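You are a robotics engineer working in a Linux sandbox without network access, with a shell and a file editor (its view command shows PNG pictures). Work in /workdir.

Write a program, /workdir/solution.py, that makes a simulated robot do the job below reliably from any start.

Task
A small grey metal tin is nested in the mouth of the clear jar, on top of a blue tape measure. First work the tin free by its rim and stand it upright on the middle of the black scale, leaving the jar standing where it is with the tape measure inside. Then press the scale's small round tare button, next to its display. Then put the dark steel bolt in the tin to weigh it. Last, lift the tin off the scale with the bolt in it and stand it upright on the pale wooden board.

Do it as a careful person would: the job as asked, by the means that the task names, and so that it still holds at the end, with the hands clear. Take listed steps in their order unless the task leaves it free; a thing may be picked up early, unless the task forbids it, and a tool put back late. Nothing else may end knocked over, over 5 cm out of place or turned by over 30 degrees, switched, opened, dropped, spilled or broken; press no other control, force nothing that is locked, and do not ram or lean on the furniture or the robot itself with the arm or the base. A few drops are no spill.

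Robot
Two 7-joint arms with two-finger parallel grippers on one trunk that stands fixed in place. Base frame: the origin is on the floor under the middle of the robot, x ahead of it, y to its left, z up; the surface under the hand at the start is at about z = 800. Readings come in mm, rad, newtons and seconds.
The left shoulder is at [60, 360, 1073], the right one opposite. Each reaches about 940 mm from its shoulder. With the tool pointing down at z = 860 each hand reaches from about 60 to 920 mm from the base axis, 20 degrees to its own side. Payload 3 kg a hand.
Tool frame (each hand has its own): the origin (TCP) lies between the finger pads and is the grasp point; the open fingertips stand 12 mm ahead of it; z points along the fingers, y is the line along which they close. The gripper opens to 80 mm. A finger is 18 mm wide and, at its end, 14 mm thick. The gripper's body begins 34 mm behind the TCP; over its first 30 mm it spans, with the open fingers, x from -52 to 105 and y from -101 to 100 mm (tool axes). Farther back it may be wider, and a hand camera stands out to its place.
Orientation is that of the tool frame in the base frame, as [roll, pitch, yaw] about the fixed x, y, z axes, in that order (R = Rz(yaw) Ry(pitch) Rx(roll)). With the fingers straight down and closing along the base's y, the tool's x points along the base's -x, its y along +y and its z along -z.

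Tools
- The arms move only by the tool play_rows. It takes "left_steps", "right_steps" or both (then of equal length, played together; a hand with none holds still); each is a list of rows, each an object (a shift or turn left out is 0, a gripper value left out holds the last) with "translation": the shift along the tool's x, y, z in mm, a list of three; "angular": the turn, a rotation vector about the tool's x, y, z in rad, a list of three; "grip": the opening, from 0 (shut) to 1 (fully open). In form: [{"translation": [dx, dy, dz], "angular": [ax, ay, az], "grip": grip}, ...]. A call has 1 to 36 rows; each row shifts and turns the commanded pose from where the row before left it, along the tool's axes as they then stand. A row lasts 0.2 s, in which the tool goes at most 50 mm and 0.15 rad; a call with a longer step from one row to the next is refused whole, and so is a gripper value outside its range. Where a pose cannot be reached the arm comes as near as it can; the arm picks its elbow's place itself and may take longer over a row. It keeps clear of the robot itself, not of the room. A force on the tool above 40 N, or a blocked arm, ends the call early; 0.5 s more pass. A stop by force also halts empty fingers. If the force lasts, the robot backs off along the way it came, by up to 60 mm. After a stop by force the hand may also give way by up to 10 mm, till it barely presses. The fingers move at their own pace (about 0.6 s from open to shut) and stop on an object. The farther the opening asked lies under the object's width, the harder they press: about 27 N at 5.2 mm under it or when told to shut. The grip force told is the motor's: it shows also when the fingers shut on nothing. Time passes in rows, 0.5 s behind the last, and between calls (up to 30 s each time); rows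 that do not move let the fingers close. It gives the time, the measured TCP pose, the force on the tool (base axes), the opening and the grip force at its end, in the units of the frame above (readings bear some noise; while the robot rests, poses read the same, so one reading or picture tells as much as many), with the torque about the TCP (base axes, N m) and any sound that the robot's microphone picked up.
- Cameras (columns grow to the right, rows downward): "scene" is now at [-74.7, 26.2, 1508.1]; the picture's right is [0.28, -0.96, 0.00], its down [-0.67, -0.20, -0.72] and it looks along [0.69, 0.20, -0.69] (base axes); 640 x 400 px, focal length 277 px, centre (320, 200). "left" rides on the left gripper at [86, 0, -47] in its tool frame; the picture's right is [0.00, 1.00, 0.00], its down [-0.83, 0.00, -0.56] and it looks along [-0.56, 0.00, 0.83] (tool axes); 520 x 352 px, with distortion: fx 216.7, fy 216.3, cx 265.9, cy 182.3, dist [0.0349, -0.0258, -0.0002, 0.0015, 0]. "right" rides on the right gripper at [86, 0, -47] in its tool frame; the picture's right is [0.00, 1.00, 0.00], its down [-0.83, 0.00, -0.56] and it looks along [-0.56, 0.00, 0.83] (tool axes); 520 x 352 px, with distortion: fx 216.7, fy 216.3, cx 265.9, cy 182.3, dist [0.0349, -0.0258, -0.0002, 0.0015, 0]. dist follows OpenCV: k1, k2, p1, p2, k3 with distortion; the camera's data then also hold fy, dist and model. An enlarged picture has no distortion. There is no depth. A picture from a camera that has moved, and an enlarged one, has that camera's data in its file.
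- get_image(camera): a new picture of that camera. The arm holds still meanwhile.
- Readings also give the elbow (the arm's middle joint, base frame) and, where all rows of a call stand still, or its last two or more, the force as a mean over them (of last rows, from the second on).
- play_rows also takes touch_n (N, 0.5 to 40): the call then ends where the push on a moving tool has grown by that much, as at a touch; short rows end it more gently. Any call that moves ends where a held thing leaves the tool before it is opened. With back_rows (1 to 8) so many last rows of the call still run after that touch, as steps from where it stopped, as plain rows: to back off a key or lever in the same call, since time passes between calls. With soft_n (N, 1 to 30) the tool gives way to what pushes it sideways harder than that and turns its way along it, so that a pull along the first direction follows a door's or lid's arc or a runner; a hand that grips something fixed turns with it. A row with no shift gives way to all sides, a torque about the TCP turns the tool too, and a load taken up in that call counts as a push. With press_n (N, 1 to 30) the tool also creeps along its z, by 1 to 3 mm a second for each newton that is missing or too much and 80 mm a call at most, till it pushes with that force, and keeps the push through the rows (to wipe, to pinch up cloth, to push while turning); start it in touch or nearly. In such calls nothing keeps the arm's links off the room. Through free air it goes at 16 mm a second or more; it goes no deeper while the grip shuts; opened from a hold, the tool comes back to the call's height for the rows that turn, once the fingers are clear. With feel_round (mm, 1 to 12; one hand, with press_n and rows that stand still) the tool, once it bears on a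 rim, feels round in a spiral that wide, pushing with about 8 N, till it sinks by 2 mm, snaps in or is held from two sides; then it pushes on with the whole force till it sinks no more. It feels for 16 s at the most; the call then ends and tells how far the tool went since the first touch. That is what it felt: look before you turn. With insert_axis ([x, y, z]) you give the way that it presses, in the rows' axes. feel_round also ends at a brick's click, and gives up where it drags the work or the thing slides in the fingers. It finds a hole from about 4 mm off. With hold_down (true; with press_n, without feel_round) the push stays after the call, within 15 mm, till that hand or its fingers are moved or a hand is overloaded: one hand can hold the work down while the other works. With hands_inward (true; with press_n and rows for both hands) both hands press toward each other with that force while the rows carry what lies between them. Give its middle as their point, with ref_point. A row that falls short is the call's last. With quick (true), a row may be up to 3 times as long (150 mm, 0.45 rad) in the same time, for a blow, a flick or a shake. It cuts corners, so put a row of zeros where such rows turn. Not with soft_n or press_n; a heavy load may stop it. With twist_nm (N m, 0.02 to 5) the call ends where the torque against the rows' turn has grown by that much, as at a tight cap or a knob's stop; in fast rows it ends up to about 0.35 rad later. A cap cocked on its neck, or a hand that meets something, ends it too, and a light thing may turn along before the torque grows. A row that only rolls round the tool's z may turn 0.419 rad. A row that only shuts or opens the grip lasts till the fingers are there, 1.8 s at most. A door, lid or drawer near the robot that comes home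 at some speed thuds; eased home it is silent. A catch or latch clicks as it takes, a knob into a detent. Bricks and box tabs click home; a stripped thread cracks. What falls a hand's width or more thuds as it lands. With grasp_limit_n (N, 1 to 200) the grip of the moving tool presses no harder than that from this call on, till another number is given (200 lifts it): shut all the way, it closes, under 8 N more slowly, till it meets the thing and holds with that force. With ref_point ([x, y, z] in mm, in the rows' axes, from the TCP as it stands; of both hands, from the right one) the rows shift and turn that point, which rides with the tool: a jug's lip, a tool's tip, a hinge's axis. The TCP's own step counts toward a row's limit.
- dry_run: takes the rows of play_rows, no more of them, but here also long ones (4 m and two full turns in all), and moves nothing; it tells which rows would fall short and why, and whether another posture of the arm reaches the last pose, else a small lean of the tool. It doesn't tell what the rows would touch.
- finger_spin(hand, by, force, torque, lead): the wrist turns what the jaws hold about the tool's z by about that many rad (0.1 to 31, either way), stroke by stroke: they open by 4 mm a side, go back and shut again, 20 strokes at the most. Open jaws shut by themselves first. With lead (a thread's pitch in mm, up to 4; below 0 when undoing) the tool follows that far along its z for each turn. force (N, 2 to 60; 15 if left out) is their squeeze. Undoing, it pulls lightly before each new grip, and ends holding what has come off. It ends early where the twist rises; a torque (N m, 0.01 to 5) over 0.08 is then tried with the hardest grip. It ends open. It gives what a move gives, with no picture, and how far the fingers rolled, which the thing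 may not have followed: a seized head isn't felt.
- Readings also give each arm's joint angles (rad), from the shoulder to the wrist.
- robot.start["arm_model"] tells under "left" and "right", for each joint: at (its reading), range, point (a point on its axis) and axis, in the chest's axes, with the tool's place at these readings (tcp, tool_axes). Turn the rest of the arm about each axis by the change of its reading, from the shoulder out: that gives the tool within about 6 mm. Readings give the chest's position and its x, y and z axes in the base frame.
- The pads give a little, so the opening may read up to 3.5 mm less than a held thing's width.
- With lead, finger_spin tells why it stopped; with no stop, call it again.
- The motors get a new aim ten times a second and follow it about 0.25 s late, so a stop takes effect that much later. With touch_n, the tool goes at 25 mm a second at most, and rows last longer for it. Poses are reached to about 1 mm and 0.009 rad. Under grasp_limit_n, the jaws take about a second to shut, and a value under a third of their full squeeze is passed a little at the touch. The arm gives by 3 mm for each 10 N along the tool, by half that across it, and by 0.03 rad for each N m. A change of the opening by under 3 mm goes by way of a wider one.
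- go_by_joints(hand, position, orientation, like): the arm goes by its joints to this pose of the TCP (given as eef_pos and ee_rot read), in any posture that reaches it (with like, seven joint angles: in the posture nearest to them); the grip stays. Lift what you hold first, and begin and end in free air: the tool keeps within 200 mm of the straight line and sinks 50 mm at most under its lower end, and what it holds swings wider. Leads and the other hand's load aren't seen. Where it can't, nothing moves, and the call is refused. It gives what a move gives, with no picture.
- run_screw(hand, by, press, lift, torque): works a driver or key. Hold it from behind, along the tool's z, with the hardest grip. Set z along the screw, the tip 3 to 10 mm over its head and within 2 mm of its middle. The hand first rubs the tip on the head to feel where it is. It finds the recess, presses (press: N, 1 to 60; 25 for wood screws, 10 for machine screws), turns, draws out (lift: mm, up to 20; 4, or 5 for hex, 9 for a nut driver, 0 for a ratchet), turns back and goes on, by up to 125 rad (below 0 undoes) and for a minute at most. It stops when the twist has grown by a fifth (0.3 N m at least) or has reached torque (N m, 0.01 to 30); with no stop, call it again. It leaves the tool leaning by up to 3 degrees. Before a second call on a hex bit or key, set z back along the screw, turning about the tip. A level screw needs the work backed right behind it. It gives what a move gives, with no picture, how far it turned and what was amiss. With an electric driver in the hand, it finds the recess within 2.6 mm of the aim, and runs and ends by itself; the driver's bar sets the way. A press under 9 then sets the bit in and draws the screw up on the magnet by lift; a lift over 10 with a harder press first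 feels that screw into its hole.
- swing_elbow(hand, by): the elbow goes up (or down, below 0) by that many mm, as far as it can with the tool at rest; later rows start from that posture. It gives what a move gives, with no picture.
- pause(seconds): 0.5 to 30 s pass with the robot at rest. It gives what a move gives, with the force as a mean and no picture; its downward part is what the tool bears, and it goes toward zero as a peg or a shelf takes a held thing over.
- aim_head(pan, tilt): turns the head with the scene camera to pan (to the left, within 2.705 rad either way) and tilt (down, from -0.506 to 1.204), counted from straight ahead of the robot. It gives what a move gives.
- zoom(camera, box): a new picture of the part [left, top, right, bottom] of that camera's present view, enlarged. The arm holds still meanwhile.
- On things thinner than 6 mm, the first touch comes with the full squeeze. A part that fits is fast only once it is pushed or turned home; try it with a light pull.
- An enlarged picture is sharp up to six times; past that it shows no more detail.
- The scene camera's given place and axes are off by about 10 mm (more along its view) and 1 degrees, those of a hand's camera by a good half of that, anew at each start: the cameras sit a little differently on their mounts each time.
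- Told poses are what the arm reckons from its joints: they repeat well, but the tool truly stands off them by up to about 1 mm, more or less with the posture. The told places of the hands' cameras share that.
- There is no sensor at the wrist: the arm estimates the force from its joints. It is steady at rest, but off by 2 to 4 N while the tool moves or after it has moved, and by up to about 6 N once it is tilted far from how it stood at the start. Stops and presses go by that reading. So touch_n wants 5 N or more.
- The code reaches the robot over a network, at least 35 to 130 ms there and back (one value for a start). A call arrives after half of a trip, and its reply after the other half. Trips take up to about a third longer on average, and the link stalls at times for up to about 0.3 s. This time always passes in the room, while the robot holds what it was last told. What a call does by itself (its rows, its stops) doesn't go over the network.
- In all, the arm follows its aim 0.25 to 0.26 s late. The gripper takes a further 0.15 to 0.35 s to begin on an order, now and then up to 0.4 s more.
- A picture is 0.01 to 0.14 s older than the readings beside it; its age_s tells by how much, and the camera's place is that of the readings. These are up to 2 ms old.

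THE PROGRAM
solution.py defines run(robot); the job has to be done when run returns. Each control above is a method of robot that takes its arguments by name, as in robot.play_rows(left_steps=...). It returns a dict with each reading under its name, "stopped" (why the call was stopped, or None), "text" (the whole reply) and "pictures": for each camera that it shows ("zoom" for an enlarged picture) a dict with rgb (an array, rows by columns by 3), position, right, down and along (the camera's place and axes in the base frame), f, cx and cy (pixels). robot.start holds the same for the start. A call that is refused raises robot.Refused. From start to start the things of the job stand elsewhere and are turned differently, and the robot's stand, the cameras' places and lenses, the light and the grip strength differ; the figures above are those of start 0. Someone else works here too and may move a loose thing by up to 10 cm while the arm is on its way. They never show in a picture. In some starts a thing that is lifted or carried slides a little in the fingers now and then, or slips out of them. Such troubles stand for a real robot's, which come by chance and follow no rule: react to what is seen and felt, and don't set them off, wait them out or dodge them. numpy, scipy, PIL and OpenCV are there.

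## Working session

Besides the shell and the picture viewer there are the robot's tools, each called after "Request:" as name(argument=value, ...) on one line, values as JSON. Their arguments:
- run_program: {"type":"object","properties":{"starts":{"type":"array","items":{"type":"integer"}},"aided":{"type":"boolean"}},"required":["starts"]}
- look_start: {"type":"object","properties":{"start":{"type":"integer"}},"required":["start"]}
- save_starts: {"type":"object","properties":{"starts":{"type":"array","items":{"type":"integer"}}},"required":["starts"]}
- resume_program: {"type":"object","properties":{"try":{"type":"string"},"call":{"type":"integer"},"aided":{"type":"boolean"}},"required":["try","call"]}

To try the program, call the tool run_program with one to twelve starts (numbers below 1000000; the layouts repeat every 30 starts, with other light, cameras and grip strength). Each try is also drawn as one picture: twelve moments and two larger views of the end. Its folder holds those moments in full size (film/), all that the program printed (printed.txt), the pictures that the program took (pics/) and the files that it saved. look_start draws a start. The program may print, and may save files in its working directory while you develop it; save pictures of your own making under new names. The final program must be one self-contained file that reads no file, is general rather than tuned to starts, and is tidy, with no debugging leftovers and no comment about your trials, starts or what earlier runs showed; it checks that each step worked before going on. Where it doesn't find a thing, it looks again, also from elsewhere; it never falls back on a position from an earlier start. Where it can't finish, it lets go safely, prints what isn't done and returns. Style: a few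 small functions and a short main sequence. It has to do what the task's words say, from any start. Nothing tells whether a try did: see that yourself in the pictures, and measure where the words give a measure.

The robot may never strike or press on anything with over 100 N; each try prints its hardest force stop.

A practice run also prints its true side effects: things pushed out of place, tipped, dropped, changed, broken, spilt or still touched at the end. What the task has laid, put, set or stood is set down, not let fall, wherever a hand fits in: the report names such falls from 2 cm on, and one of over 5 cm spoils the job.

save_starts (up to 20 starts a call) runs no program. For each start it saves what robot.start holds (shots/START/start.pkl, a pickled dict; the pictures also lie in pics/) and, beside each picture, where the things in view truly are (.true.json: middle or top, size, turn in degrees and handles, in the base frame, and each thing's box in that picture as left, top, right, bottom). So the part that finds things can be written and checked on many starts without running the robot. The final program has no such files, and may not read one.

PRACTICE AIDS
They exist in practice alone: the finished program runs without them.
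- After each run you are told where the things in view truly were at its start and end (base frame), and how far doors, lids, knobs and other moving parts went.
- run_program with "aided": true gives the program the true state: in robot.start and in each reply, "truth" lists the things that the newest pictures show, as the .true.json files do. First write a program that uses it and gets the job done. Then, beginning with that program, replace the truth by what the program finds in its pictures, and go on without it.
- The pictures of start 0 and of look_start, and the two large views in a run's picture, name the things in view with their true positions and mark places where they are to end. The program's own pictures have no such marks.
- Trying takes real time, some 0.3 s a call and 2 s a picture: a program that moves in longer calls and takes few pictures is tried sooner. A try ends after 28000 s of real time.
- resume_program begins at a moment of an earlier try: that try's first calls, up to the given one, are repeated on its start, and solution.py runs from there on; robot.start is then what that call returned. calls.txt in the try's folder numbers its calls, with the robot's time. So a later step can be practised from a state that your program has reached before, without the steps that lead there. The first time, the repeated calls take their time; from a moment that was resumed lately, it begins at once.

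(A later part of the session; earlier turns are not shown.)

View /workdir/viz/scene0.png

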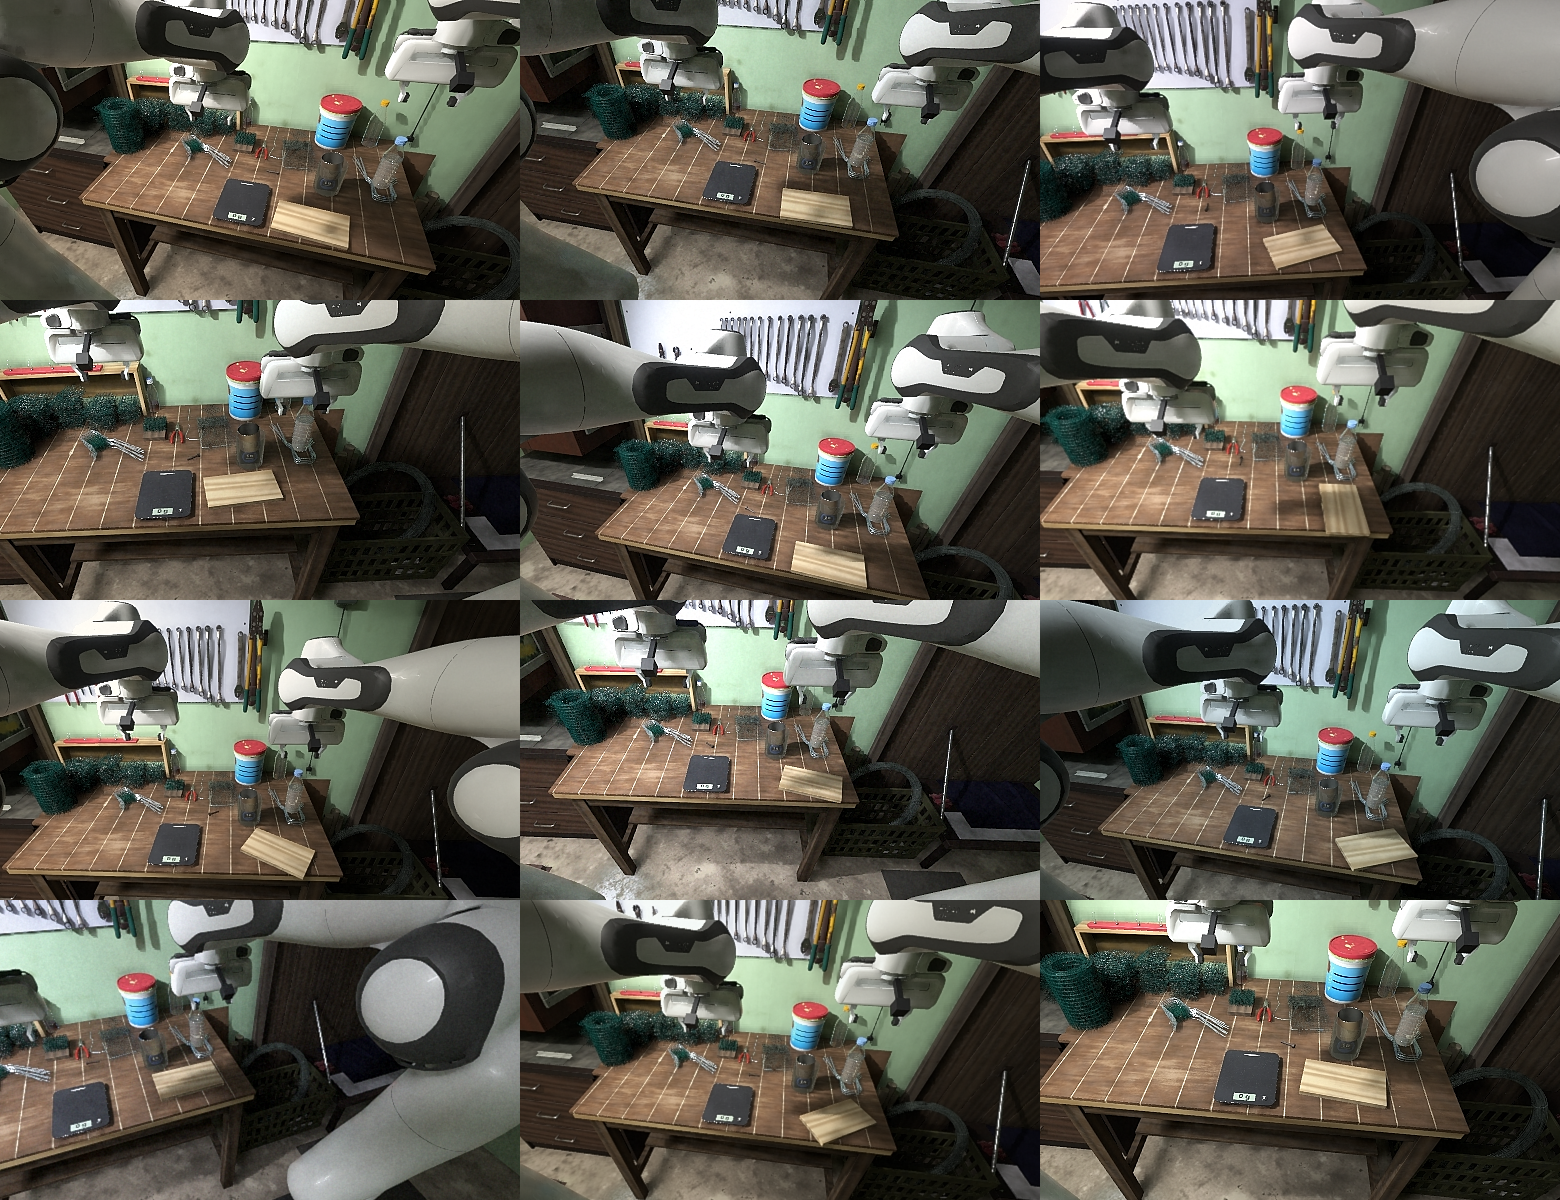

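View /workdir/viz/left0.png

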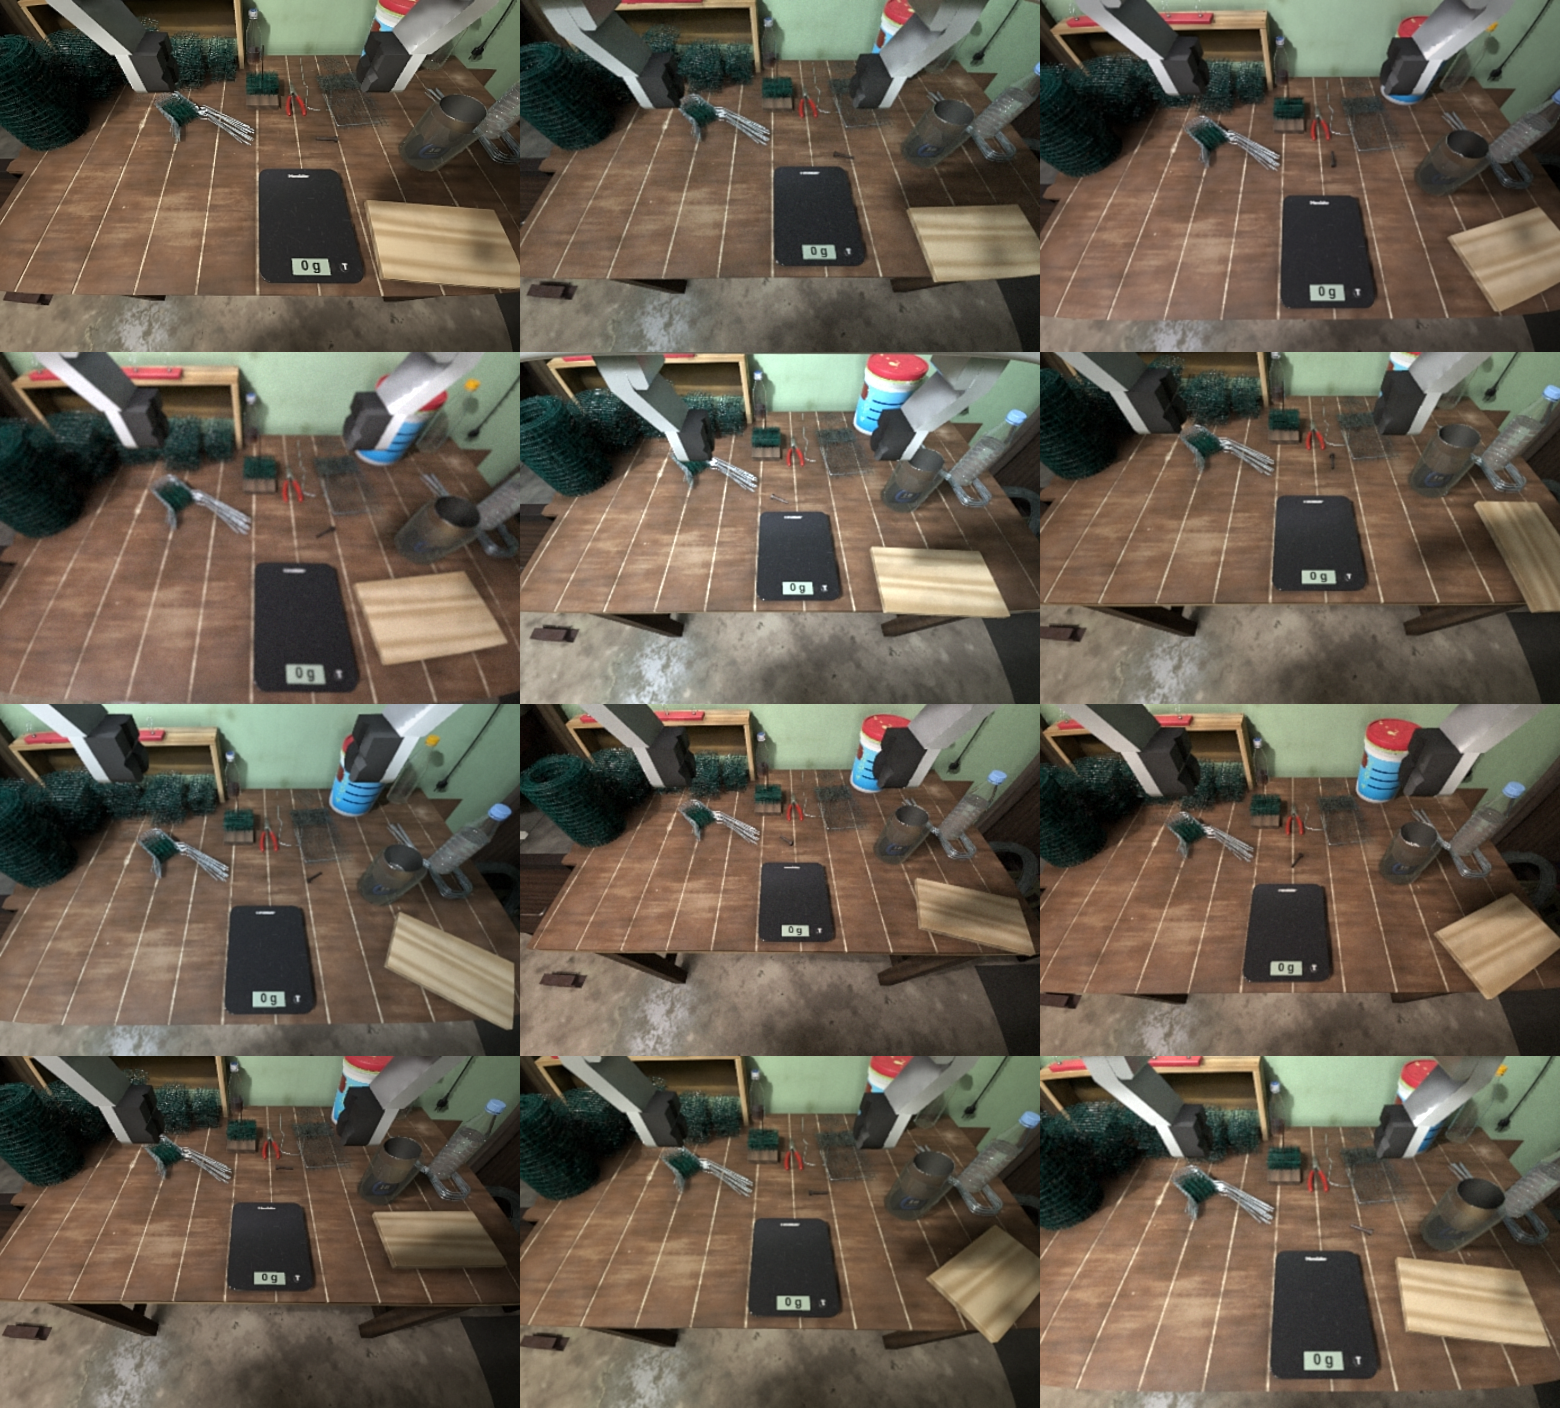

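```bash
cd /workdir; mkdir -p dev; cat > dev/kin.py <<'E'
import numpy as np, pickle
from scipy.spatial.transform import Rotation as Rot
from scipy.optimize import least_squares
d=pickle.load(open('/workdir/shots/0/start.pkl','rb'))
M=d['arm_model']; CH=np.array(d['chest position'])
def fk(h,q):
    m=M[h]; R=np.eye(3); t=np.zeros(3); pts=[]
    for a,p,q0,qi in zip(m['axis'],m['point'],m['at'],q):
        a=np.array(a);p=np.array(p)
        pts.append(R@p+t+CH)
        Ri=Rot.from_rotvec(a/np.linalg.norm(a)*(qi-q0)).as_matrix()
        t=t+R@(p-Ri@p); R=R@Ri
    return R@np.array(m['tcp'])+t+CH, R@np.array(m['tool_axes']).T, np.array(pts)
def ik(h,p,R,q0=None):
    m=M[h]; q0=np.array(m['at'] if q0 is None else q0); lo,hi=np.array(m['range']).T
    def res(q):
        P,Q,_=fk(h,q)
        return np.r_[P-p,200*Rot.from_matrix(Q@R.T).as_rotvec(),0.3*(q-q0)]
    r=least_squares(res,np.clip(q0,lo+.06,hi-.06),bounds=(lo+.05,hi-.05))
    return r.x,np.linalg.norm(r.fun[:6])
def ori(yaw,tilt=0,roll=0):
    return Rot.from_euler('ZYX',[yaw,-tilt,roll],degrees=True).as_matrix()@np.diag([-1.,1,-1])
if __name__=='__main__':
    np.set_printoptions(precision=2,suppress=True)
    print(ori(0,30))
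    for h,p in [('right',(860,-130,930)),('right',(860,-80,930)),('right',(718,210,875)),('right',(668,210,875)),('left',(900,100,812)),('left',(860,0,812)),('left',(718,110,860)),('left',(860,-130,880)),('right',(540,-300,875))]:
        sh=np.array([60,360 if h=='left' else -360]); az=np.degrees(np.arctan2(p[1]-sh[1],p[0]-sh[0]))
        for tilt in (0,15,25,35,45):
            q,e=ik(h,np.array(p),ori(az,tilt))
            print(h,p,round(az),tilt,round(e,1),q)
E
python3 dev/kin.py
python3 - <<'E'
import pickle,numpy as np
from scipy.spatial.transform import Rotation as Rot
np.set_printoptions(precision=2,suppress=True)
for s in range(0,30,2):
    d=pickle.load(open(f'/workdir/shots/{s}/start.pkl','rb'))
    for h in ['left','right']:
        R=Rot.from_euler('xyz',d[h+'_ee_rot']).as_matrix(); p=d['pictures'][h]
        print(s,h,R.T@(p['position']-d[h+'_eef_pos']),R.T@p['along'],R.T@p['right'],p['f'],p['cx'],p['cy'],p['dist'],p['rgb'].shape, d['pictures']['scene']['f'])
E
```

```text
[[-0.87  0.    0.5 ]
 [ 0.    1.    0.  ]
 [-0.5   0.   -0.87]]
right (860, -130, 930) 16 0 19.1 [ 0.28  1.24  0.01  0.47 -0.01  1.37  0.  ]
right (860, -130, 930) 16 15 0.0 [ 0.23  0.98  0.09  0.99 -0.09  0.91  0.04]
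right (860, -130, 930) 16 25 0.0 [ 0.21  0.88  0.1   1.25 -0.12  0.58  0.06]
right (860, -130, 930) 16 35 0.0 [ 0.21  0.84  0.08  1.41 -0.15  0.29  0.09]
right (860, -130, 930) 16 45 0.0 [ 0.24  0.84  0.03  1.5  -0.15  0.02  0.12]
right (860, -80, 930) 19 0 29.6 [ 0.33  1.24  0.01  0.47 -0.01  1.33  0.  ]
right (860, -80, 930) 19 15 0.0 [ 0.29  1.09  0.09  0.79 -0.09  1.    0.03]
right (860, -80, 930) 19 25 0.0 [ 0.27  0.94  0.1   1.13 -0.12  0.64  0.06]
right (860, -80, 930) 19 35 0.0 [ 0.26  0.89  0.09  1.31 -0.16  0.34  0.09]
right (860, -80, 930) 19 45 0.0 [ 0.29  0.89  0.04  1.41 -0.17  0.06  0.13]
right (718, 210, 875) 41 0 44.7 [ 0.71  1.32  0.    0.47 -0.01  1.2   0.  ]
right (718, 210, 875) 41 15 9.8 [ 0.71  1.35  0.01  0.47 -0.01  1.03  0.  ]
right (718, 210, 875) 41 25 0.0 [ 0.64  1.17  0.14  0.87 -0.18  0.68  0.07]
right (718, 210, 875) 41 35 0.0 [ 0.62  1.09  0.13  1.09 -0.23  0.36  0.12]
right (718, 210, 875) 41 45 0.0 [ 0.65  1.09  0.06  1.2  -0.22  0.08  0.16]
right (668, 210, 875) 43 0 18.2 [ 0.75  1.31  0.01  0.47 -0.01  1.3   0.  ]
right (668, 210, 875) 43 15 0.0 [ 0.66  1.07  0.17  0.99 -0.19  0.84  0.08]
right (668, 210, 875) 43 25 0.0 [ 0.63  0.98  0.17  1.23 -0.24  0.52  0.13]
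right (668, 210, 875) 43 35 0.0 [ 0.64  0.95  0.12  1.37 -0.27  0.23  0.18]
right (668, 210, 875) 43 45 0.0 [ 0.72  0.96  0.02  1.44 -0.2  -0.05  0.17]
left (900, 100, 812) -17 0 53.7 [ 0.3   1.41  0.    0.47 -0.    1.09  0.  ]
left (900, 100, 812) -17 15 20.6 [ 0.3   1.44  0.    0.47 -0.    0.91  0.  ]
left (900, 100, 812) -17 25 1.0 [ 0.3   1.47  0.01  0.47 -0.01  0.77  0.  ]
left (900, 100, 812) -17 35 0.0 [ 0.27  1.28  0.06  0.9  -0.1   0.35  0.05]
left (900, 100, 812) -17 45 0.0 [ 0.27  1.28  0.03  1.   -0.12  0.07  0.08]
left (860, 0, 812) -24 0 52.1 [ 0.42  1.41  0.    0.47 -0.    1.09  0.  ]
left (860, 0, 812) -24 15 19.0 [ 0.42  1.44  0.    0.47 -0.    0.92  0.  ]
left (860, 0, 812) -24 25 0.0 [ 0.4   1.42  0.06  0.56 -0.08  0.73  0.02]
left (860, 0, 812) -24 35 0.0 [ 0.38  1.27  0.07  0.92 -0.13  0.34  0.06]
left (860, 0, 812) -24 45 0.0 [ 0.39  1.27  0.03  1.02 -0.13  0.06  0.1 ]
left (718, 110, 860) -21 0 0.0 [ 0.26  0.73  0.13  1.56 -0.11  0.86  0.06]
left (718, 110, 860) -21 15 0.0 [ 0.25  0.64  0.12  1.8  -0.15  0.44  0.1 ]
left (718, 110, 860) -21 25 0.0 [ 0.28  0.63  0.07  1.91 -0.17  0.17  0.13]
left (718, 110, 860) -21 35 0.0 [ 0.35  0.65 -0.01  1.99 -0.12 -0.11  0.11]
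left (718, 110, 860) -21 45 0.0 [ 0.37  0.69 -0.02  2.03 -0.02 -0.37  0.03]
left (860, -130, 880) -31 0 95.1 [ 0.55  1.34  0.    0.47 -0.    1.03  0.  ]
left (860, -130, 880) -31 15 63.2 [ 0.55  1.37  0.    0.47 -0.    0.86  0.  ]
left (860, -130, 880) -31 25 44.4 [ 0.55  1.4   0.    0.47 -0.    0.73  0.  ]
left (860, -130, 880) -31 35 28.7 [ 0.55  1.43  0.    0.47 -0.    0.58  0.  ]
left (860, -130, 880) -31 45 17.7 [ 0.55  1.47  0.    0.47 -0.    0.4   0.  ]
right (540, -300, 875) 7 0 0.0 [ 0.06  0.16  0.06  2.46 -0.02  0.53  0.01]
right (540, -300, 875) 7 15 0.0 [ 0.05  0.13  0.07  2.62 -0.05  0.13  0.03]
right (540, -300, 875) 7 25 0.0 [ 0.14  0.16 -0.04  2.7  -0.09 -0.16  0.07]
right (540, -300, 875) 7 35 0.0 [ 0.14  0.23 -0.02  2.76 -0.01 -0.46  0.01]
right (540, -300, 875) 7 45 25.5 [ 0.12  0.24 -0.    2.76 -0.   -0.53  0.  ]
0 left [ 86.4   -0.42 -46.6 ] [-0.56 -0.    0.83] [-0.  1.  0.] 216.7 265.9 182.3 [ 0.03 -0.03 -0.    0.    0.  ] (352, 520, 3) 276.6
0 right [ 85.1   -1.51 -48.27] [-0.56 -0.    0.83] [-0.  1.  0.] 216.7 265.9 182.3 [ 0.03 -0.03 -0.    0.    0.  ] (352, 520, 3) 276.6
2 left [ 85.8    0.48 -46.7 ] [-0.56  0.    0.83] [-0.  1. -0.] 216.7 265.9 182.3 [ 0.03 -0.03 -0.    0.    0.  ] (352, 520, 3) 270.3
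2 right [ 87.3    0.42 -48.  ] [-0.56  0.    0.83] [-0.  1. -0.] 216.7 265.9 182.3 [ 0.03 -0.03 -0.    0.    0.  ] (352, 520, 3) 270.3
4 left [ 85.5   -0.48 -47.1 ] [-0.56  0.    0.83] [-0.  1. -0.] 216.7 265.9 182.3 [ 0.03 -0.03 -0.    0.    0.  ] (352, 520, 3) 259.6
4 right [ 84.2    0.57 -48.4 ] [-0.56 -0.    0.83] [-0.  1.  0.] 216.7 265.9 182.3 [ 0.03 -0.03 -0.    0.    0.  ] (352, 520, 3) 259.6
6 left [ 85.9   -0.18 -46.8 ] [-0.56 -0.    0.83] [-0.  1. -0.] 216.7 265.9 182.3 [ 0.03 -0.03 -0.    0.    0.  ] (352, 520, 3) 252.7
6 right [ 85.7   -1.64 -48.1 ] [-0.56 -0.    0.83] [-0.  1.  0.] 216.7 265.9 182.3 [ 0.03 -0.03 -0.    0.    0.  ] (352, 520, 3) 252.7
8 left [ 86.11   0.19 -46.87] [-0.56 -0.    0.83] [-0.  1.  0.] 216.7 265.9 182.3 [ 0.03 -0.03 -0.    0.    0.  ] (352, 520, 3) 255.4
8 right [ 86.5   -0.82 -48.03] [-0.56 -0.    0.83] [-0.  1.  0.] 216.7 265.9 182.3 [ 0.03 -0.03 -0.    0.    0.  ] (352, 520, 3) 255.4
10 left [ 85.5    0.32 -47.  ] [-0.56 -0.    0.83] [-0.  1. -0.] 216.7 265.9 182.3 [ 0.03 -0.03 -0.    0.    0.  ] (352, 520, 3) 255.9
10 right [ 86.6    1.07 -47.7 ] [-0.56 -0.    0.83] [-0.  1.  0.] 216.7 265.9 182.3 [ 0.03 -0.03 -0.    0.    0.  ] (352, 520, 3) 255.9
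12 left [ 85.8   -0.26 -46.7 ] [-0.56  0.    0.83] [ 0.  1. -0.] 216.7 265.9 182.3 [ 0.03 -0.03 -0.    0.    0.  ] (352, 520, 3) 241.7
12 right [ 84.99  -0.82 -47.83] [-0.56 -0.    0.83] [-0.  1. -0.] 216.7 265.9 182.3 [ 0.03 -0.03 -0.    0.    0.  ] (352, 520, 3) 241.7
14 left [ 86.1   -0.01 -46.8 ] [-0.56 -0.    0.83] [-0.  1.  0.] 216.7 265.9 182.3 [ 0.03 -0.03 -0.    0.    0.  ] (352, 520, 3) 282.5
14 right [ 86.    -1.41 -48.2 ] [-0.56 -0.    0.83] [-0.  1.  0.] 216.7 265.9 182.3 [ 0.03 -0.03 -0.    0.    0.  ] (352, 520, 3) 282.5
16 left [ 85.3    0.12 -46.7 ] [-0.56  0.    0.83] [-0.  1. -0.] 216.7 265.9 182.3 [ 0.03 -0.03 -0.    0.    0.  ] (352, 520, 3) 281.3
16 right [ 85.1    0.74 -48.3 ] [-0.56  0.    0.83] [-0.  1. -0.] 216.7 265.9 182.3 [ 0.03 -0.03 -0.    0.    0.  ] (352, 520, 3) 281.3
18 left [ 85.41   0.12 -46.37] [-0.56  0.    0.83] [-0.  1. -0.] 216.7 265.9 182.3 [ 0.03 -0.03 -0.    0.    0.  ] (352, 520, 3) 316.5
18 right [ 84.5    1.08 -48.2 ] [-0.56 -0.    0.83] [-0.  1.  0.] 216.7 265.9 182.3 [ 0.03 -0.03 -0.    0.    0.  ] (352, 520, 3) 316.5
20 left [ 85.6   -0.13 -46.7 ] [-0.56 -0.    0.83] [-0.  1.  0.] 216.7 265.9 182.3 [ 0.03 -0.03 -0.    0.    0.  ] (352, 520, 3) 249.3
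20 right [ 84.1   -0.01 -48.2 ] [-0.56 -0.    0.83] [0. 1. 0.] 216.7 265.9 182.3 [ 0.03 -0.03 -0.    0.    0.  ] (352, 520, 3) 249.3
22 left [ 85.7   -0.12 -46.7 ] [-0.56  0.    0.83] [0. 1. 0.] 216.7 265.9 182.3 [ 0.03 -0.03 -0.    0.    0.  ] (352, 520, 3) 282.0
22 right [ 84.     0.38 -48.17] [-0.56 -0.    0.83] [0. 1. 0.] 216.7 265.9 182.3 [ 0.03 -0.03 -0.    0.    0.  ] (352, 520, 3) 282.0
24 left [ 85.59   0.41 -46.63] [-0.56  0.    0.83] [ 0.  1. -0.] 216.7 265.9 182.3 [ 0.03 -0.03 -0.    0.    0.  ] (352, 520, 3) 314.2
24 right [ 87.3    0.99 -48.2 ] [-0.56  0.    0.83] [ 0.  1. -0.] 216.7 265.9 182.3 [ 0.03 -0.03 -0.    0.    0.  ] (352, 520, 3) 314.2
26 left [ 85.3   -0.23 -46.6 ] [-0.56  0.    0.83] [0. 1. 0.] 216.7 265.9 182.3 [ 0.03 -0.03 -0.    0.    0.  ] (352, 520, 3) 310.5
26 right [ 85.8    1.31 -48.  ] [-0.56  0.    0.83] [ 0.  1. -0.] 216.7 265.9 182.3 [ 0.03 -0.03 -0.    0.    0.  ] (352, 520, 3) 310.5
28 left [ 85.7    0.13 -46.5 ] [-0.56 -0.    0.83] [-0.  1.  0.] 216.7 265.9 182.3 [ 0.03 -0.03 -0.    0.    0.  ] (352, 520, 3) 248.5
28 right [ 86.4    1.27 -48.  ] [-0.56 -0.    0.83] [-0.  1.  0.] 216.7 265.9 182.3 [ 0.03 -0.03 -0.    0.    0.  ] (352, 520, 3) 248.5
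```

```bash
cd /workdir; cat > dev/base.py <<'E'
import pickle, time
import numpy as np, cv2
from scipy.spatial.transform import Rotation as Rot
np.set_printoptions(precision=1, suppress=True, linewidth=200)

def ori(yaw, tilt=0, roll=0):
    return Rot.from_euler('ZYX', [yaw, -tilt, roll], degrees=True).as_matrix() @ np.diag([-1., 1, -1])

class Arm:
    def __init__(s, robot, name):
        s.robot, s.name, s.last = robot, name, robot.start
        s.n = 0
    def pose(s):
        return np.array(s.last[s.name + '_eef_pos']), Rot.from_euler('xyz', s.last[s.name + '_ee_rot']).as_matrix()
    def play(s, rows, **kw):
        s.last = s.robot.play_rows(**{s.name + '_steps': rows}, **kw)
        s.show()
        return s.last
    def show(s):
        r, n = s.last, s.name
        print(f"t={r['t']} {n} pos={r[n+'_eef_pos']} rot={r[n+'_ee_rot']} F={r[n+'_ft_force']} T={r[n+'_ft_torque']} w={r[n+'_grip_width']} gf={r[n+'_gripper_force']} q={r[n+'_joint angles']} stop={r['stopped']} pics={list(r.get('pictures',{}))}")
    def rows(s, p, R, step=30, turn=0.12, grip=None):
        p0, R0 = s.pose()
        rv = Rot.from_matrix(R0.T @ R).as_rotvec()
        n = int(max(1, np.ceil(np.linalg.norm(p - p0) / step), np.ceil(np.linalg.norm(rv) / turn)))
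        out = []
        for i in range(n):
            Ri = R0 @ Rot.from_rotvec(rv * i / n).as_matrix()
            row = {'translation': (Ri.T @ (p - p0) / n).tolist(), 'angular': (rv / n).tolist()}
            if grip is not None: row['grip'] = grip / 80
            out.append(row)
        return out
    def go(s, p, R=None, step=30, turn=0.12, grip=None, **kw):
        R = s.pose()[1] if R is None else R
        rows = s.rows(np.array(p, float), R, step, turn, grip)
        for k in range(0, len(rows), 36):
            r = s.play(rows[k:k + 36], **kw)
            if r['stopped']: break
        p1, R1 = s.pose()
        print('   err', p1 - p, np.degrees(Rot.from_matrix(R1 @ R.T).as_rotvec()))
        return r
    def grip(s, w, **kw):
        return s.play([{'grip': w / 80}], **kw)

N = [0]
def snap(robot, cam, tag, box=None):
    r = robot.get_image(camera=cam) if box is None else robot.zoom(camera=cam, box=[float(b) for b in box])
    pic = r['pictures'][cam if box is None else 'zoom']
    N[0] += 1
    pickle.dump(r, open(f'{N[0]:02d}_{tag}.pkl', 'wb'))
    cv2.imwrite(f'{N[0]:02d}_{tag}.png', pic['rgb'][:, :, ::-1] if cam == 'scene' else pic['rgb'][::-1, ::-1, ::-1])
    return r
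def proj(pic, P):
    d = np.array(P, float) - pic['position']
    return np.array([pic['cx'] + pic['f'] * (d @ pic['right']) / (d @ pic['along']), pic['cy'] + pic['f'] * (d @ pic['down']) / (d @ pic['along'])])
def zoomat(robot, cam, tag, P, half):
    r = snap(robot, cam, tag)
    pic = r['pictures'][cam]
    u, v = proj(pic, P); h, w = pic['rgb'].shape[:2]
    hv = half * h / w
    u = np.clip(u, half, w - half); v = np.clip(v, hv, h - hv)
    return snap(robot, cam, tag + '_z', [u - half, v - hv, u + half, v + hv])
def truth(r, name):
    t = r['truth']
    t = t['things'] if isinstance(t, dict) else t
    for x in t:
        if x['name'] == name: return x
E
cat > dev/ex1.py <<'E'
def run(robot):
    L, R = Arm(robot, 'left'), Arm(robot, 'right')
    print(robot.start['truth'])
    tin = np.array(truth(robot.start, 'small tin')['centre']); bolt = np.array(truth(robot.start, 'bolt')['centre'])
    pan = np.array(truth(robot.start, 'kitchen scale pan')['top'])
    r = zoomat(robot, 'scene', 'jar', tin - [0, 0, 30], 50)
    print({k: v for k, v in r['pictures']['zoom'].items() if k != 'rgb'}, r['pictures']['zoom']['rgb'].shape, r['text'])
    zoomat(robot, 'scene', 'bolt', bolt, 50)
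    zoomat(robot, 'scene', 'scale', pan, 50)
    L.grip(0)
    zoomat(robot, 'scene', 'lhand', L.pose()[0], 50)
    L.grip(80)
    R.go(tin + [-120, -30, 150], ori(17, 10))
    print(R.last['text'])
    r = zoomat(robot, 'right', 'rjar', tin, 90)
    print({k: v for k, v in r['pictures']['zoom'].items() if k != 'rgb'}, r['pictures']['zoom']['rgb'].shape, r['text'])
    R.go(tin + [-40, -10, 130], ori(17, -10))
    zoomat(robot, 'right', 'rjar2', tin + [0, 0, 30], 90)
    top = tin + [-4, 4, 35]
    Ro = ori(25, 28)
    g = top - Ro[:, 1] * 36.5
    R.go(g - Ro[:, 2] * 70, Ro, grip=36)
    zoomat(robot, 'right', 'rjar3', top, 130)
    R.go(g - Ro[:, 2] * 30, Ro, step=10)
    zoomat(robot, 'right', 'rjar4', top, 160)
    zoomat(robot, 'scene', 'jar4', top, 50)
    R.go(g - Ro[:, 2] * 3, Ro, step=5, touch_n=6)
    zoomat(robot, 'scene', 'jar5', top, 50)
    R.grip(0)
    r = zoomat(robot, 'right', 'rjar6', top, 160)
    print(r['truth'])
    for i in range(8):
        R.go(R.pose()[0] + [0, 0, 3 if i < 4 else 8], Ro, step=3)
        r = snap(robot, 'scene', 'lift')
        print(truth(r, 'small tin'), truth(r, 'brush jar'))
    zoomat(robot, 'scene', 'jar7', top, 50)
    zoomat(robot, 'right', 'rjar7', top, 160)
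E
cat dev/base.py dev/ex1.py > solution.py
```

```text
(no output)
```

Request:
run_program(starts=[0], aided=true)

```text
start 0: the program ran to its end; ended at 26 s after 50 calls; force stops 0; side effects: oil tin is still touched; picture: runs/003_start0/film.png
truly, at the start (base frame, mm): small tin middle [809.0, -126.0, 906.0], turned -90.0 degrees; kitchen scale pan top [668.0, 160.0, 818.0], turned -90.0 degrees; kitchen scale tare button middle [564.0, 105.0, 819.0], slid to -0.0 (shut 0.0, open 2.0); bolt middle [856.0, 78.0, 806.0], turned 173.0 degrees; cage base board middle [608.0, -81.0, 807.0], turned 85.0 degrees; kitchen scale middle [650.0, 160.0, 809.0], turned -90.0 degrees; bottle cap middle [889.0, -331.0, 995.0], turned -70.0 degrees
truly, at the end (base frame, mm): small tin middle [804.0, -124.0, 954.0], turned -84.0 degrees; kitchen scale pan top [668.0, 160.0, 818.0], turned -90.0 degrees; kitchen scale tare button middle [564.0, 105.0, 819.0], slid to -0.0 (shut 0.0, open 2.0); bolt middle [856.0, 78.0, 806.0], turned 173.0 degrees; cage base board middle [608.0, -81.0, 807.0], turned 85.0 degrees; brush jar middle [809.0, -129.0, 860.0], turned -90.0 degrees; tape measure middle [809.0, -130.0, 837.0], turned -90.0 degrees; bottle cap middle [889.0, -331.0, 995.0], turned -70.0 degrees; water bottle middle [889.0, -331.0, 899.0], turned -70.0 degrees; wire frame middle [923.0, -322.0, 814.0], turned -84.0 degrees; wire frame middle [917.0, -330.0, 812.0], turned -92.0 degrees; wire frame middle [913.0, -331.0, 808.0], turned -92.0 degrees; wire frame middle [921.0, -328.0, 810.0], turned -84.0 degrees; wire frame middle [918.0, -332.0, 805.0], turned -91.0 degrees; wire frame middle [925.0, -328.0, 807.0], turned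 -84.0 degrees; wire frame middle [913.0, -327.0, 801.0], turned -91.0 degrees
truly, parts that move: kitchen scale tare button slides from 0 (shut) to 2 (open) mm: -0 at the start, -0 to -0 on the way, -0 at the end
.7, 1.1, -1.4] T=[-0.06, -0.1, 0.16] w=4.4 gf=27.3 q=[0.099, 0.675, 0.187, 1.571, -0.024, 0.428, -0.202] stop=None pics=[]
   err [-0.3  0.  -0.5] [0.1 0.2 0.3]
{'name': 'small tin', 'centre': [805.0, -124.0, 922.0], 'size': [74.0, 74.0, 70.0], 'yaw': -84.0, 'tilt': 2, 'foot_top_z': [885.0, 958.0]} {'name': 'brush jar', 'centre': [809.0, -129.0, 860.0], 'size': [100.0, 98.0, 120.0], 'yaw': -90.0, 'tilt': 0, 'foot_top_z': [800.0, 920.0]}
t=21.3 right pos=[819.4, -155.5, 963.3] rot=[-3.135, 0.485, -2.707] F=[-0.5, 0.7, -1.2] T=[-0.09, -0.08, 0.07] w=4.4 gf=27.0 q=[0.112, 0.661, 0.173, 1.569, -0.033, 0.44, -0.183] stop=None pics=[]
   err [0.1 0.  0.3] [-0.4  0.1 -0.3]
{'name': 'small tin', 'centre': [805.0, -124.0, 930.0], 'size': [74.0, 74.0, 70.0], 'yaw': -84.0, 'tilt': 2, 'foot_top_z': [893.0, 967.0]} {'name': 'brush jar', 'centre': [809.0, -129.0, 860.0], 'size': [100.0, 98.0, 120.0], 'yaw': -90.0, 'tilt': 0, 'foot_top_z': [800.0, 920.0]}
t=22.6 right pos=[819.2, -155.2, 972.1] rot=[3.14, 0.489, -2.711] F=[-0.8, 0.7, -0.4] T=[-0.05, -0.05, 0.2] w=4.4 gf=26.9 q=[0.105, 0.649, 0.182, 1.567, -0.024, 0.454, -0.188] stop=None pics=[]
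   err [-0.2  0.3  0.8] [ 0.1  0.  -0.3]
{'name': 'small tin', 'centre': [805.0, -123.0, 938.0], 'size': [74.0, 74.0, 70.0], 'yaw': -84.0, 'tilt': 2, 'foot_top_z': [902.0, 975.0]} {'name': 'brush jar', 'centre': [809.0, -129.0, 860.0], 'size': [100.0, 98.0, 120.0], 'yaw': -90.0, 'tilt': 0, 'foot_top_z': [800.0, 920.0]}
t=24.1 right pos=[819.4, -155.3, 980.0] rot=[-3.14, 0.494, -2.702] F=[-0.9, 0.5, 0.3] T=[-0.07, 0.0, 0.02] w=4.4 gf=26.9 q=[0.099, 0.637, 0.187, 1.567, -0.023, 0.461, -0.199] stop=None pics=[]
   err [ 0.2 -0.1 -0.1] [ 0.1 -0.3  0.1]
{'name': 'small tin', 'centre': [805.0, -124.0, 946.0], 'size': [74.0, 74.0, 70.0], 'yaw': -84.0, 'tilt': 2, 'foot_top_z': [910.0, 983.0]} {'name': 'brush jar', 'centre': [809.0, -129.0, 860.0], 'size': [100.0, 98.0, 120.0], 'yaw': -90.0, 'tilt': 0, 'foot_top_z': [800.0, 920.0]}
t=25.6 right pos=[818.6, -155.6, 987.8] rot=[3.141, 0.485, -2.702] F=[-0.1, -0.4, -0.9] T=[0.14, 0.12, 0.15] w=4.4 gf=26.7 q=[0.099, 0.627, 0.187, 1.562, -0.021, 0.485, -0.197] stop=None pics=[]
   err [-0.8 -0.3 -0.2] [-0.1  0.2  0.2]
{'name': 'small tin', 'centre': [804.0, -124.0, 954.0], 'size': [74.0, 74.0, 70.0], 'yaw': -84.0, 'tilt': 2, 'foot_top_z': [917.0, 991.0]} {'name': 'brush jar', 'centre': [809.0, -129.0, 860.0], 'size': [100.0, 98.0, 120.0], 'yaw': -90.0, 'tilt': 0, 'foot_top_z': [800.0, 920.0]}
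```

```bash
cd /workdir; ls runs/003_start0 runs/003_start0/*/ | head -120; cut -c1-700 runs/003_start0/printed.txt | head -90
```

```text
runs/003_start0:
01_jar.pkl
01_jar.png
02_jar_z.pkl
02_jar_z.png
03_bolt.pkl
03_bolt.png
04_bolt_z.pkl
04_bolt_z.png
05_scale.pkl
05_scale.png
06_scale_z.pkl
06_scale_z.png
07_lhand.pkl
07_lhand.png
08_lhand_z.pkl
08_lhand_z.png
09_rjar.pkl
09_rjar.png
10_rjar_z.pkl
10_rjar_z.png
11_rjar2.pkl
11_rjar2.png
12_rjar2_z.pkl
12_rjar2_z.png
13_rjar3.pkl
13_rjar3.png
14_rjar3_z.pkl
14_rjar3_z.png
15_rjar4.pkl
15_rjar4.png
16_rjar4_z.pkl
16_rjar4_z.png
17_jar4.pkl
17_jar4.png
18_jar4_z.pkl
18_jar4_z.png
19_jar5.pkl
19_jar5.png
20_jar5_z.pkl
20_jar5_z.png
21_rjar6.pkl
21_rjar6.png
22_rjar6_z.pkl
22_rjar6_z.png
23_lift.pkl
23_lift.png
24_lift.pkl
24_lift.png
25_lift.pkl
25_lift.png
26_lift.pkl
26_lift.png
27_lift.pkl
27_lift.png
28_lift.pkl
28_lift.png
29_lift.pkl
29_lift.png
30_lift.pkl
30_lift.png
31_jar7.pkl
31_jar7.png
32_jar7_z.pkl
32_jar7_z.png
33_rjar7.pkl
33_rjar7.png
34_rjar7_z.pkl
34_rjar7_z.png
calls.txt
film
film.png
pics
printed.txt
solution.py

runs/003_start0/film/:
00_0s.png
01_0s.png
02_1s.png
03_8s.png
04_12s.png
05_17s.png
06_18s.png
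07_20s.png
08_21s.png
09_24s.png
10_26s.png
11_26s.png

runs/003_start0/pics/:
000_left.json
000_left.png
000_right.json
000_right.png
000_scene.json
000_scene.png
001_scene.json
001_scene.png
002_zoom.json
002_zoom.png
003_scene.json
003_scene.png
004_zoom.json
004_zoom.png
005_scene.json
005_scene.png
006_zoom.json
006_zoom.png
008_scene.json
008_scene.png
009_zoom.json
009_zoom.png
012_right.json
012_right.png
013_zoom.json
013_zoom.png
016_right.json
016_right.png
017_zoom.json
[{'name': 'small tin', 'centre': [809.0, -126.0, 906.0], 'size': [74.0, 74.0, 70.0], 'yaw': -90.0, 'tilt': 7, 'foot_top_z': [865.0, 946.0]}, {'name': 'kitchen scale pan', 'top': [668.0, 160.0, 818.0], 'size': [146.0, 140.0], 'yaw': -90.0}, {'name': 'kitchen scale tare button', 'centre': [564.0, 105.0, 819.0], 'handles': [[564.0, 105.0, 821.0]], 'moves': 'slides', 'axis': [0.0, 0.0, -1.0], 'now': -0.0, 'shut_open': [0.0, 2.0]}, {'name': 'bolt', 'centre': [856.0, 78.0, 806.0], 'size': [16.0, 50.0, 14.0], 'yaw': 173.0, 'tilt': 4, 'foot_top_z': [797.0, 814.0]}, {'name': 'cage base board', 'centre': [608.0, -81.0, 807.0], 'size': [240.0, 140.0, 15.0], 'yaw': 85.0, 'tilt': 0, 'foot_top_z': [800.0,
{'position': array([ -74.7,   26.2, 1508.1]), 'right': array([ 0.3, -1. ,  0. ]), 'down': array([-0.7, -0.2, -0.7]), 'along': array([ 0.7,  0.2, -0.7]), 'f': 1770.3, 'cx': -367.4, 'cy': 379.5, 'age_s': 0.087} (400, 640, 3) 6.40 times; it has an f, cx and cy of its own
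t=2.2 left pos=[579.5, 245.1, 1158.2] rot=[3.141, 0.0, 3.141] F=[0.1, -0.2, 0.2] T=[0.06, -0.04, 0.04] w=0.0 gf=21.4 q=[0.126, -0.096, 0.089, 1.955, 0.009, 1.281, 0.211] stop=None pics=[]
t=3.8 left pos=[579.5, 245.1, 1158.2] rot=[3.141, 0.0, 3.141] F=[0.4, -0.3, 0.4] T=[0.07, 0.0, 0.11] w=80.1 gf=0.1 q=[0.126, -0.096, 0.089, 1.955, 0.009, 1.281, 0.211] stop=None pics=[]
t=6.1 right pos=[688.9, -155.9, 1057.4] rot=[3.141, 0.171, -2.845] F=[-0.7, -0.3, 0.7] T=[0.03, 0.05, 0.06] w=80.1 gf=0.1 q=[0.187, 0.269, 0.14, 1.801, -0.051, 0.906, 0.049] stop=None pics=[]
   err [-0.1  0.1  1.4] [-0.   0.2 -0. ]
t: 6.1
left_eef_pos: [579.1, 245.1, 1158.3]
left_ee_rot: [3.141, 0.002, 3.141]
left_ft_force: [1.2, -0.9, 0.4]
left_ft_torque: [0.07, 0.17, 0.01]
left_grip_width: 80.1
left_gripper_force: 0.1
left_joint angles: [0.126, -0.096, 0.089, 1.955, 0.009, 1.281, 0.211]
left_elbow: [109.9, 346.0, 1395.1]
right_eef_pos: [688.9, -155.9, 1057.4]
right_ee_rot: [3.141, 0.171, -2.845]
right_ft_force: [-0.7, -0.3, 0.7]
right_ft_torque: [0.03, 0.05, 0.06]
right_grip_width: 80.1
right_gripper_force: 0.1
right_joint angles: [0.187, 0.269, 0.14, 1.801, -0.051, 0.906, 0.049]
right_elbow: [217.9, -319.0, 1356.0]
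right joints allow a turn about the tool's z of: [2.094, -3.84]
chest position: [-0.2, 0.1, 1072.9]
chest axes: [[1.0, 0.0, 0.0003], [0.0, 1.0, 0.0], [-0.0003, 0.0, 1.0]]
head pan, tilt: [0.286, 0.766]
{'position': array([ 600.9, -184.5, 1089.3]), 'right': array([-0.3,  1. ,  0. ]), 'down': array([0.7, 0.2, 0.7]), 'along': array([ 0.7,  0.2, -0.7]), 'f': 629.2, 'cx': 271.5, 'cy': 113.9, 'age_s': 0.07} (353, 520, 3) 2.90 times; it has an f, cx and cy of its own
t=7.8 right pos=[769.1, -136.7, 1035.4] rot=[3.142, -0.171, -2.847] F=[-0.8, -1.2, 0.5] T=[-0.05, 0.03, -0.13] w=80.1 gf=0.0 q=[0.258, 0.948, 0.115, 0.675, -0.087, 1.693, 0.037] stop=None pics=[]
   err [ 0.1 -0.7 -0.6] [ 0.  -0.2 -0.1]
t=10.0 right pos=[791.5, -169.4, 1002.6] rot=[-3.135, 0.489, -2.698] F=[-0.3, -0.2, -0.9] T=[0.15, -0.02, 0.06] w=36.3 gf=0.1 q=[0.068, 0.515, 0.204, 1.707, -0.007, 0.449, -0.215] stop=None pics=[]
   err [ 0.9 -0.4 -0.2] [-0.3 -0.2  0.2]
t=12.0 right pos=[807.0, -160.5, 967.7] rot=[3.138, 0.489, -2.713] F=[-0.5, 1.1, 1.0] T=[-0.07, 0.06, 0.13] w=36.3 gf=0.0 q=[0.091, 0.616, 0.19, 1.637, -0.017, 0.419, -0.197] stop=None pics=[]
   err [-0.7  0.5  0.2] [ 0.2  0.1 -0.3]
t=14.4 right pos=[819.1, -154.9, 943.0] rot=[3.138, 0.487, -2.704] F=[-1.7, 0.2, 0.3] T=[0.03, -0.21, 0.12] w=36.3 gf=0.2 q=[0.101, 0.693, 0.185, 1.573, -0.024, 0.407, -0.204] stop=None pics=[]
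   err [-0.   0.8 -0.6] [0.1 0.2 0.2]
t=15.9 right pos=[819.1, -154.9, 942.9] rot=[3.138, 0.487, -2.704] F=[-1.8, 0.4, 0.1] T=[0.05, -0.18, 0.17] w=4.4 gf=27.3 q=[0.101, 0.693, 0.185, 1.574, -0.026, 0.407, -0.204] stop=None pics=[]
[{'name': 'small tin', 'centre': [804.0, -124.0, 910.0], 'size': [74.0, 74.0, 70.0], 'yaw': -83.0, 'tilt': 2, 'foot_top_z': [873.0, 946.0]}, {'name': 'kitchen scale pan', 'top': [668.0, 160.0, 818.0], 'size': [146.0, 140.0], 'yaw': -90.0}, {'name': 'kitchen scale tare button', 'centre': [564.0, 105.0, 819.0], 'handles': [[564.0, 105.0, 821.0]], 'moves': 'slides', 'axis': [0.0, 0.0, -1.0], 'now': -0.0, 'shut_open': [0.0, 2.0]}, {'name': 'bolt', 'centre': [856.0, 78.0, 806.0], 'size': [16.0, 50.0, 14.0], 'yaw': 173.0, 'tilt': 4, 'foot_top_z': [797.0, 814.0]}, {'name': 'cage base board', 'centre': [608.0, -81.0, 807.0], 'size': [240.0, 140.0, 15.0], 'yaw': 85.0, 'tilt': 0, 'foot_top_z': [800.0,
t=17.1 right pos=[819.1, -155.2, 946.5] rot=[3.138, 0.487, -2.704] F=[-1.7, 0.3, -1.1] T=[0.02, -0.01, 0.13] w=4.4 gf=27.0 q=[0.099, 0.688, 0.185, 1.573, -0.024, 0.412, -0.204] stop=None pics=[]
   err [ 0.  -0.3  0.6] [0.1 0.2 0.2]
{'name': 'small tin', 'centre': [805.0, -124.0, 913.0], 'size': [74.0, 74.0, 70.0], 'yaw': -83.0, 'tilt': 2, 'foot_top_z': [876.0, 950.0]} {'name': 'brush jar', 'centre': [809.0, -129.0, 860.0], 'size': [100.0, 98.0, 120.0], 'yaw': -90.0, 'tilt': 0, 'foot_top_z': [800.0, 920.0]}
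t=18.1 right pos=[819.0, -155.4, 949.1] rot=[-3.133, 0.496, -2.707] F=[-1.6, 0.2, -0.8] T=[0.18, -0.13, 0.15] w=4.4 gf=26.7 q=[0.113, 0.681, 0.171, 1.581, -0.035, 0.401, -0.185] stop=None pics=[]
   err [-0.1 -0.2 -0.4] [-0.2 -0.6 -0.3]
{'name': 'small tin', 'centre': [805.0, -124.0, 915.0], 'size': [74.0, 74.0, 70.0], 'yaw': -84.0, 'tilt': 2, 'foot_top_z': [879.0, 952.0]} {'name': 'brush jar', 'centre': [809.0, -129.0, 860.0], 'size': [100.0, 98.0, 120.0], 'yaw': -90.0, 'tilt': 0, 'foot_top_z': [800.0, 920.0]}
t=19.0 right pos=[819.6, -155.5, 952.5] rot=[3.138, 0.487, -2.702] F=[-1.2, 1.0, -0.6] T=[-0.01, -0.11, 0.13] w=4.4 gf=27.3 q=[0.099, 0.679, 0.187, 1.571, -0.024, 0.422, -0.202] stop=None pics=[]
   err [ 0.6 -0.1  0.4] [0.1 0.2 0.3]
{'name': 'small tin', 'centre': [805.0, -124.0, 919.0], 'size': [74.0, 74.0, 70.0], 'yaw': -84.0, 'tilt': 2, 'foot_top_z': [882.0, 955.0]} {'name': 'brush jar', 'centre': [809.0, -129.0, 860.0], 'size': [100.0, 98.0, 120.0], 'yaw': -90.0, 'tilt': 0, 'foot_top_z': [800.0, 920.0]}
t=19.9 right pos=[819.3, -155.5, 955.0] rot=[3.138, 0.487, -2.702] F=[-0.7, 1.1, -1.4] T=[-0.06, -0.1, 0.16] w=4.4 gf=27.3 q=[0.099, 0.675, 0.187, 1.571, -0.024, 0.428, -0.202] stop=None pics=[]
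   err [-0.3  0.  -0.5] [0.1 0.2 0.3]
{'name': 'small tin', 'centre': [805.0, -124.0, 922.0], 'size': [74.0, 74.0, 70.0], 'yaw': -84.0, 'tilt': 2, 'foot_top_z': [885.0, 958.0]} {'name': 'brush jar', 'centre': [809.0, -129.0, 860.0], 'size': [100.0, 98.0, 120.0], 'yaw': -90.0, 'tilt': 0, 'foot_top_z': [800.0, 920.0]}
t=21.3 right pos=[819.4, -155.5, 963.3] rot=[-3.135, 0.485, -2.707] F=[-0.5, 0.7, -1.2] T=[-0.09, -0.08, 0.07] w=4.4 gf=27.0 q=[0.112, 0.661, 0.173, 1.569, -0.033, 0.44, -0.183] stop=None pics=[]
   err [0.1 0.  0.3] [-0.4  0.1 -0.3]
{'name': 'small tin', 'centre': [805.0, -124.0, 930.0], 'size': [74.0, 74.0, 70.0], 'yaw': -84.0, 'tilt': 2, 'foot_top_z': [893.0, 967.0]} {'name': 'brush jar', 'centre': [809.0, -129.0, 860.0], 'size': [100.0, 98.0, 120.0], 'yaw': -90.0, 'tilt': 0, 'foot_top_z': [800.0, 920.0]}
t=22.6 right pos=[819.2, -155.2, 972.1] rot=[3.14, 0.489, -2.711] F=[-0.8, 0.7, -0.4] T=[-0.05, -0.05, 0.2] w=4.4 gf=26.9 q=[0.105, 0.649, 0.182, 1.567, -0.024, 0.454, -0.188] stop=None pics=[]
   err [-0.2  0.3  0.8] [ 0.1  0.  -0.3]
{'name': 'small tin', 'centre': [805.0, -123.0, 938.0], 'size': [74.0, 74.0, 70.0], 'yaw': -84.0, 'tilt': 2, 'foot_top_z': [902.0, 975.0]} {'name': 'brush jar', 'centre': [809.0, -129.0, 860.0], 'size': [100.0, 98.0, 120.0], 'yaw': -90.0, 'tilt': 0, 'foot_top_z': [800.0, 920.0]}
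t=24.1 right pos=[819.4, -155.3, 980.0] rot=[-3.14, 0.494, -2.702] F=[-0.9, 0.5, 0.3] T=[-0.07, 0.0, 0.02] w=4.4 gf=26.9 q=[0.099, 0.637, 0.187, 1.567, -0.023, 0.461, -0.199] stop=None pics=[]
   err [ 0.2 -0.1 -0.1] [ 0.1 -0.3  0.1]
{'name': 'small tin', 'centre': [805.0, -124.0, 946.0], 'size': [74.0, 74.0, 70.0], 'yaw': -84.0, 'tilt': 2, 'foot_top_z': [910.0, 983.0]} {'name': 'brush jar', 'centre': [809.0, -129.0, 860.0], 'size': [100.0, 98.0, 120.0], 'yaw': -90.0, 'tilt': 0, 'foot_top_z': [800.0, 920.0]}
t=25.6 right pos=[818.6, -155.6, 987.8] rot=[3.141, 0.485, -2.702] F=[-0.1, -0.4, -0.9] T=[0.14, 0.12, 0.15] w=4.4 gf=26.7 q=[0.099, 0.627, 0.187, 1.562, -0.021, 0.485, -0.197] stop=None pics=[]
   err [-0.8 -0.3 -0.2] [-0.1  0.2  0.2]
{'name': 'small tin', 'centre': [804.0, -124.0, 954.0], 'size': [74.0, 74.0, 70.0], 'yaw': -84.0, 'tilt': 2, 'foot_top_z': [917.0, 991.0]} {'name': 'brush jar', 'centre': [809.0, -129.0, 860.0], 'size': [100.0, 98.0, 120.0], 'yaw': -90.0, 'tilt': 0, 'foot_top_z': [800.0, 920.0]}
```

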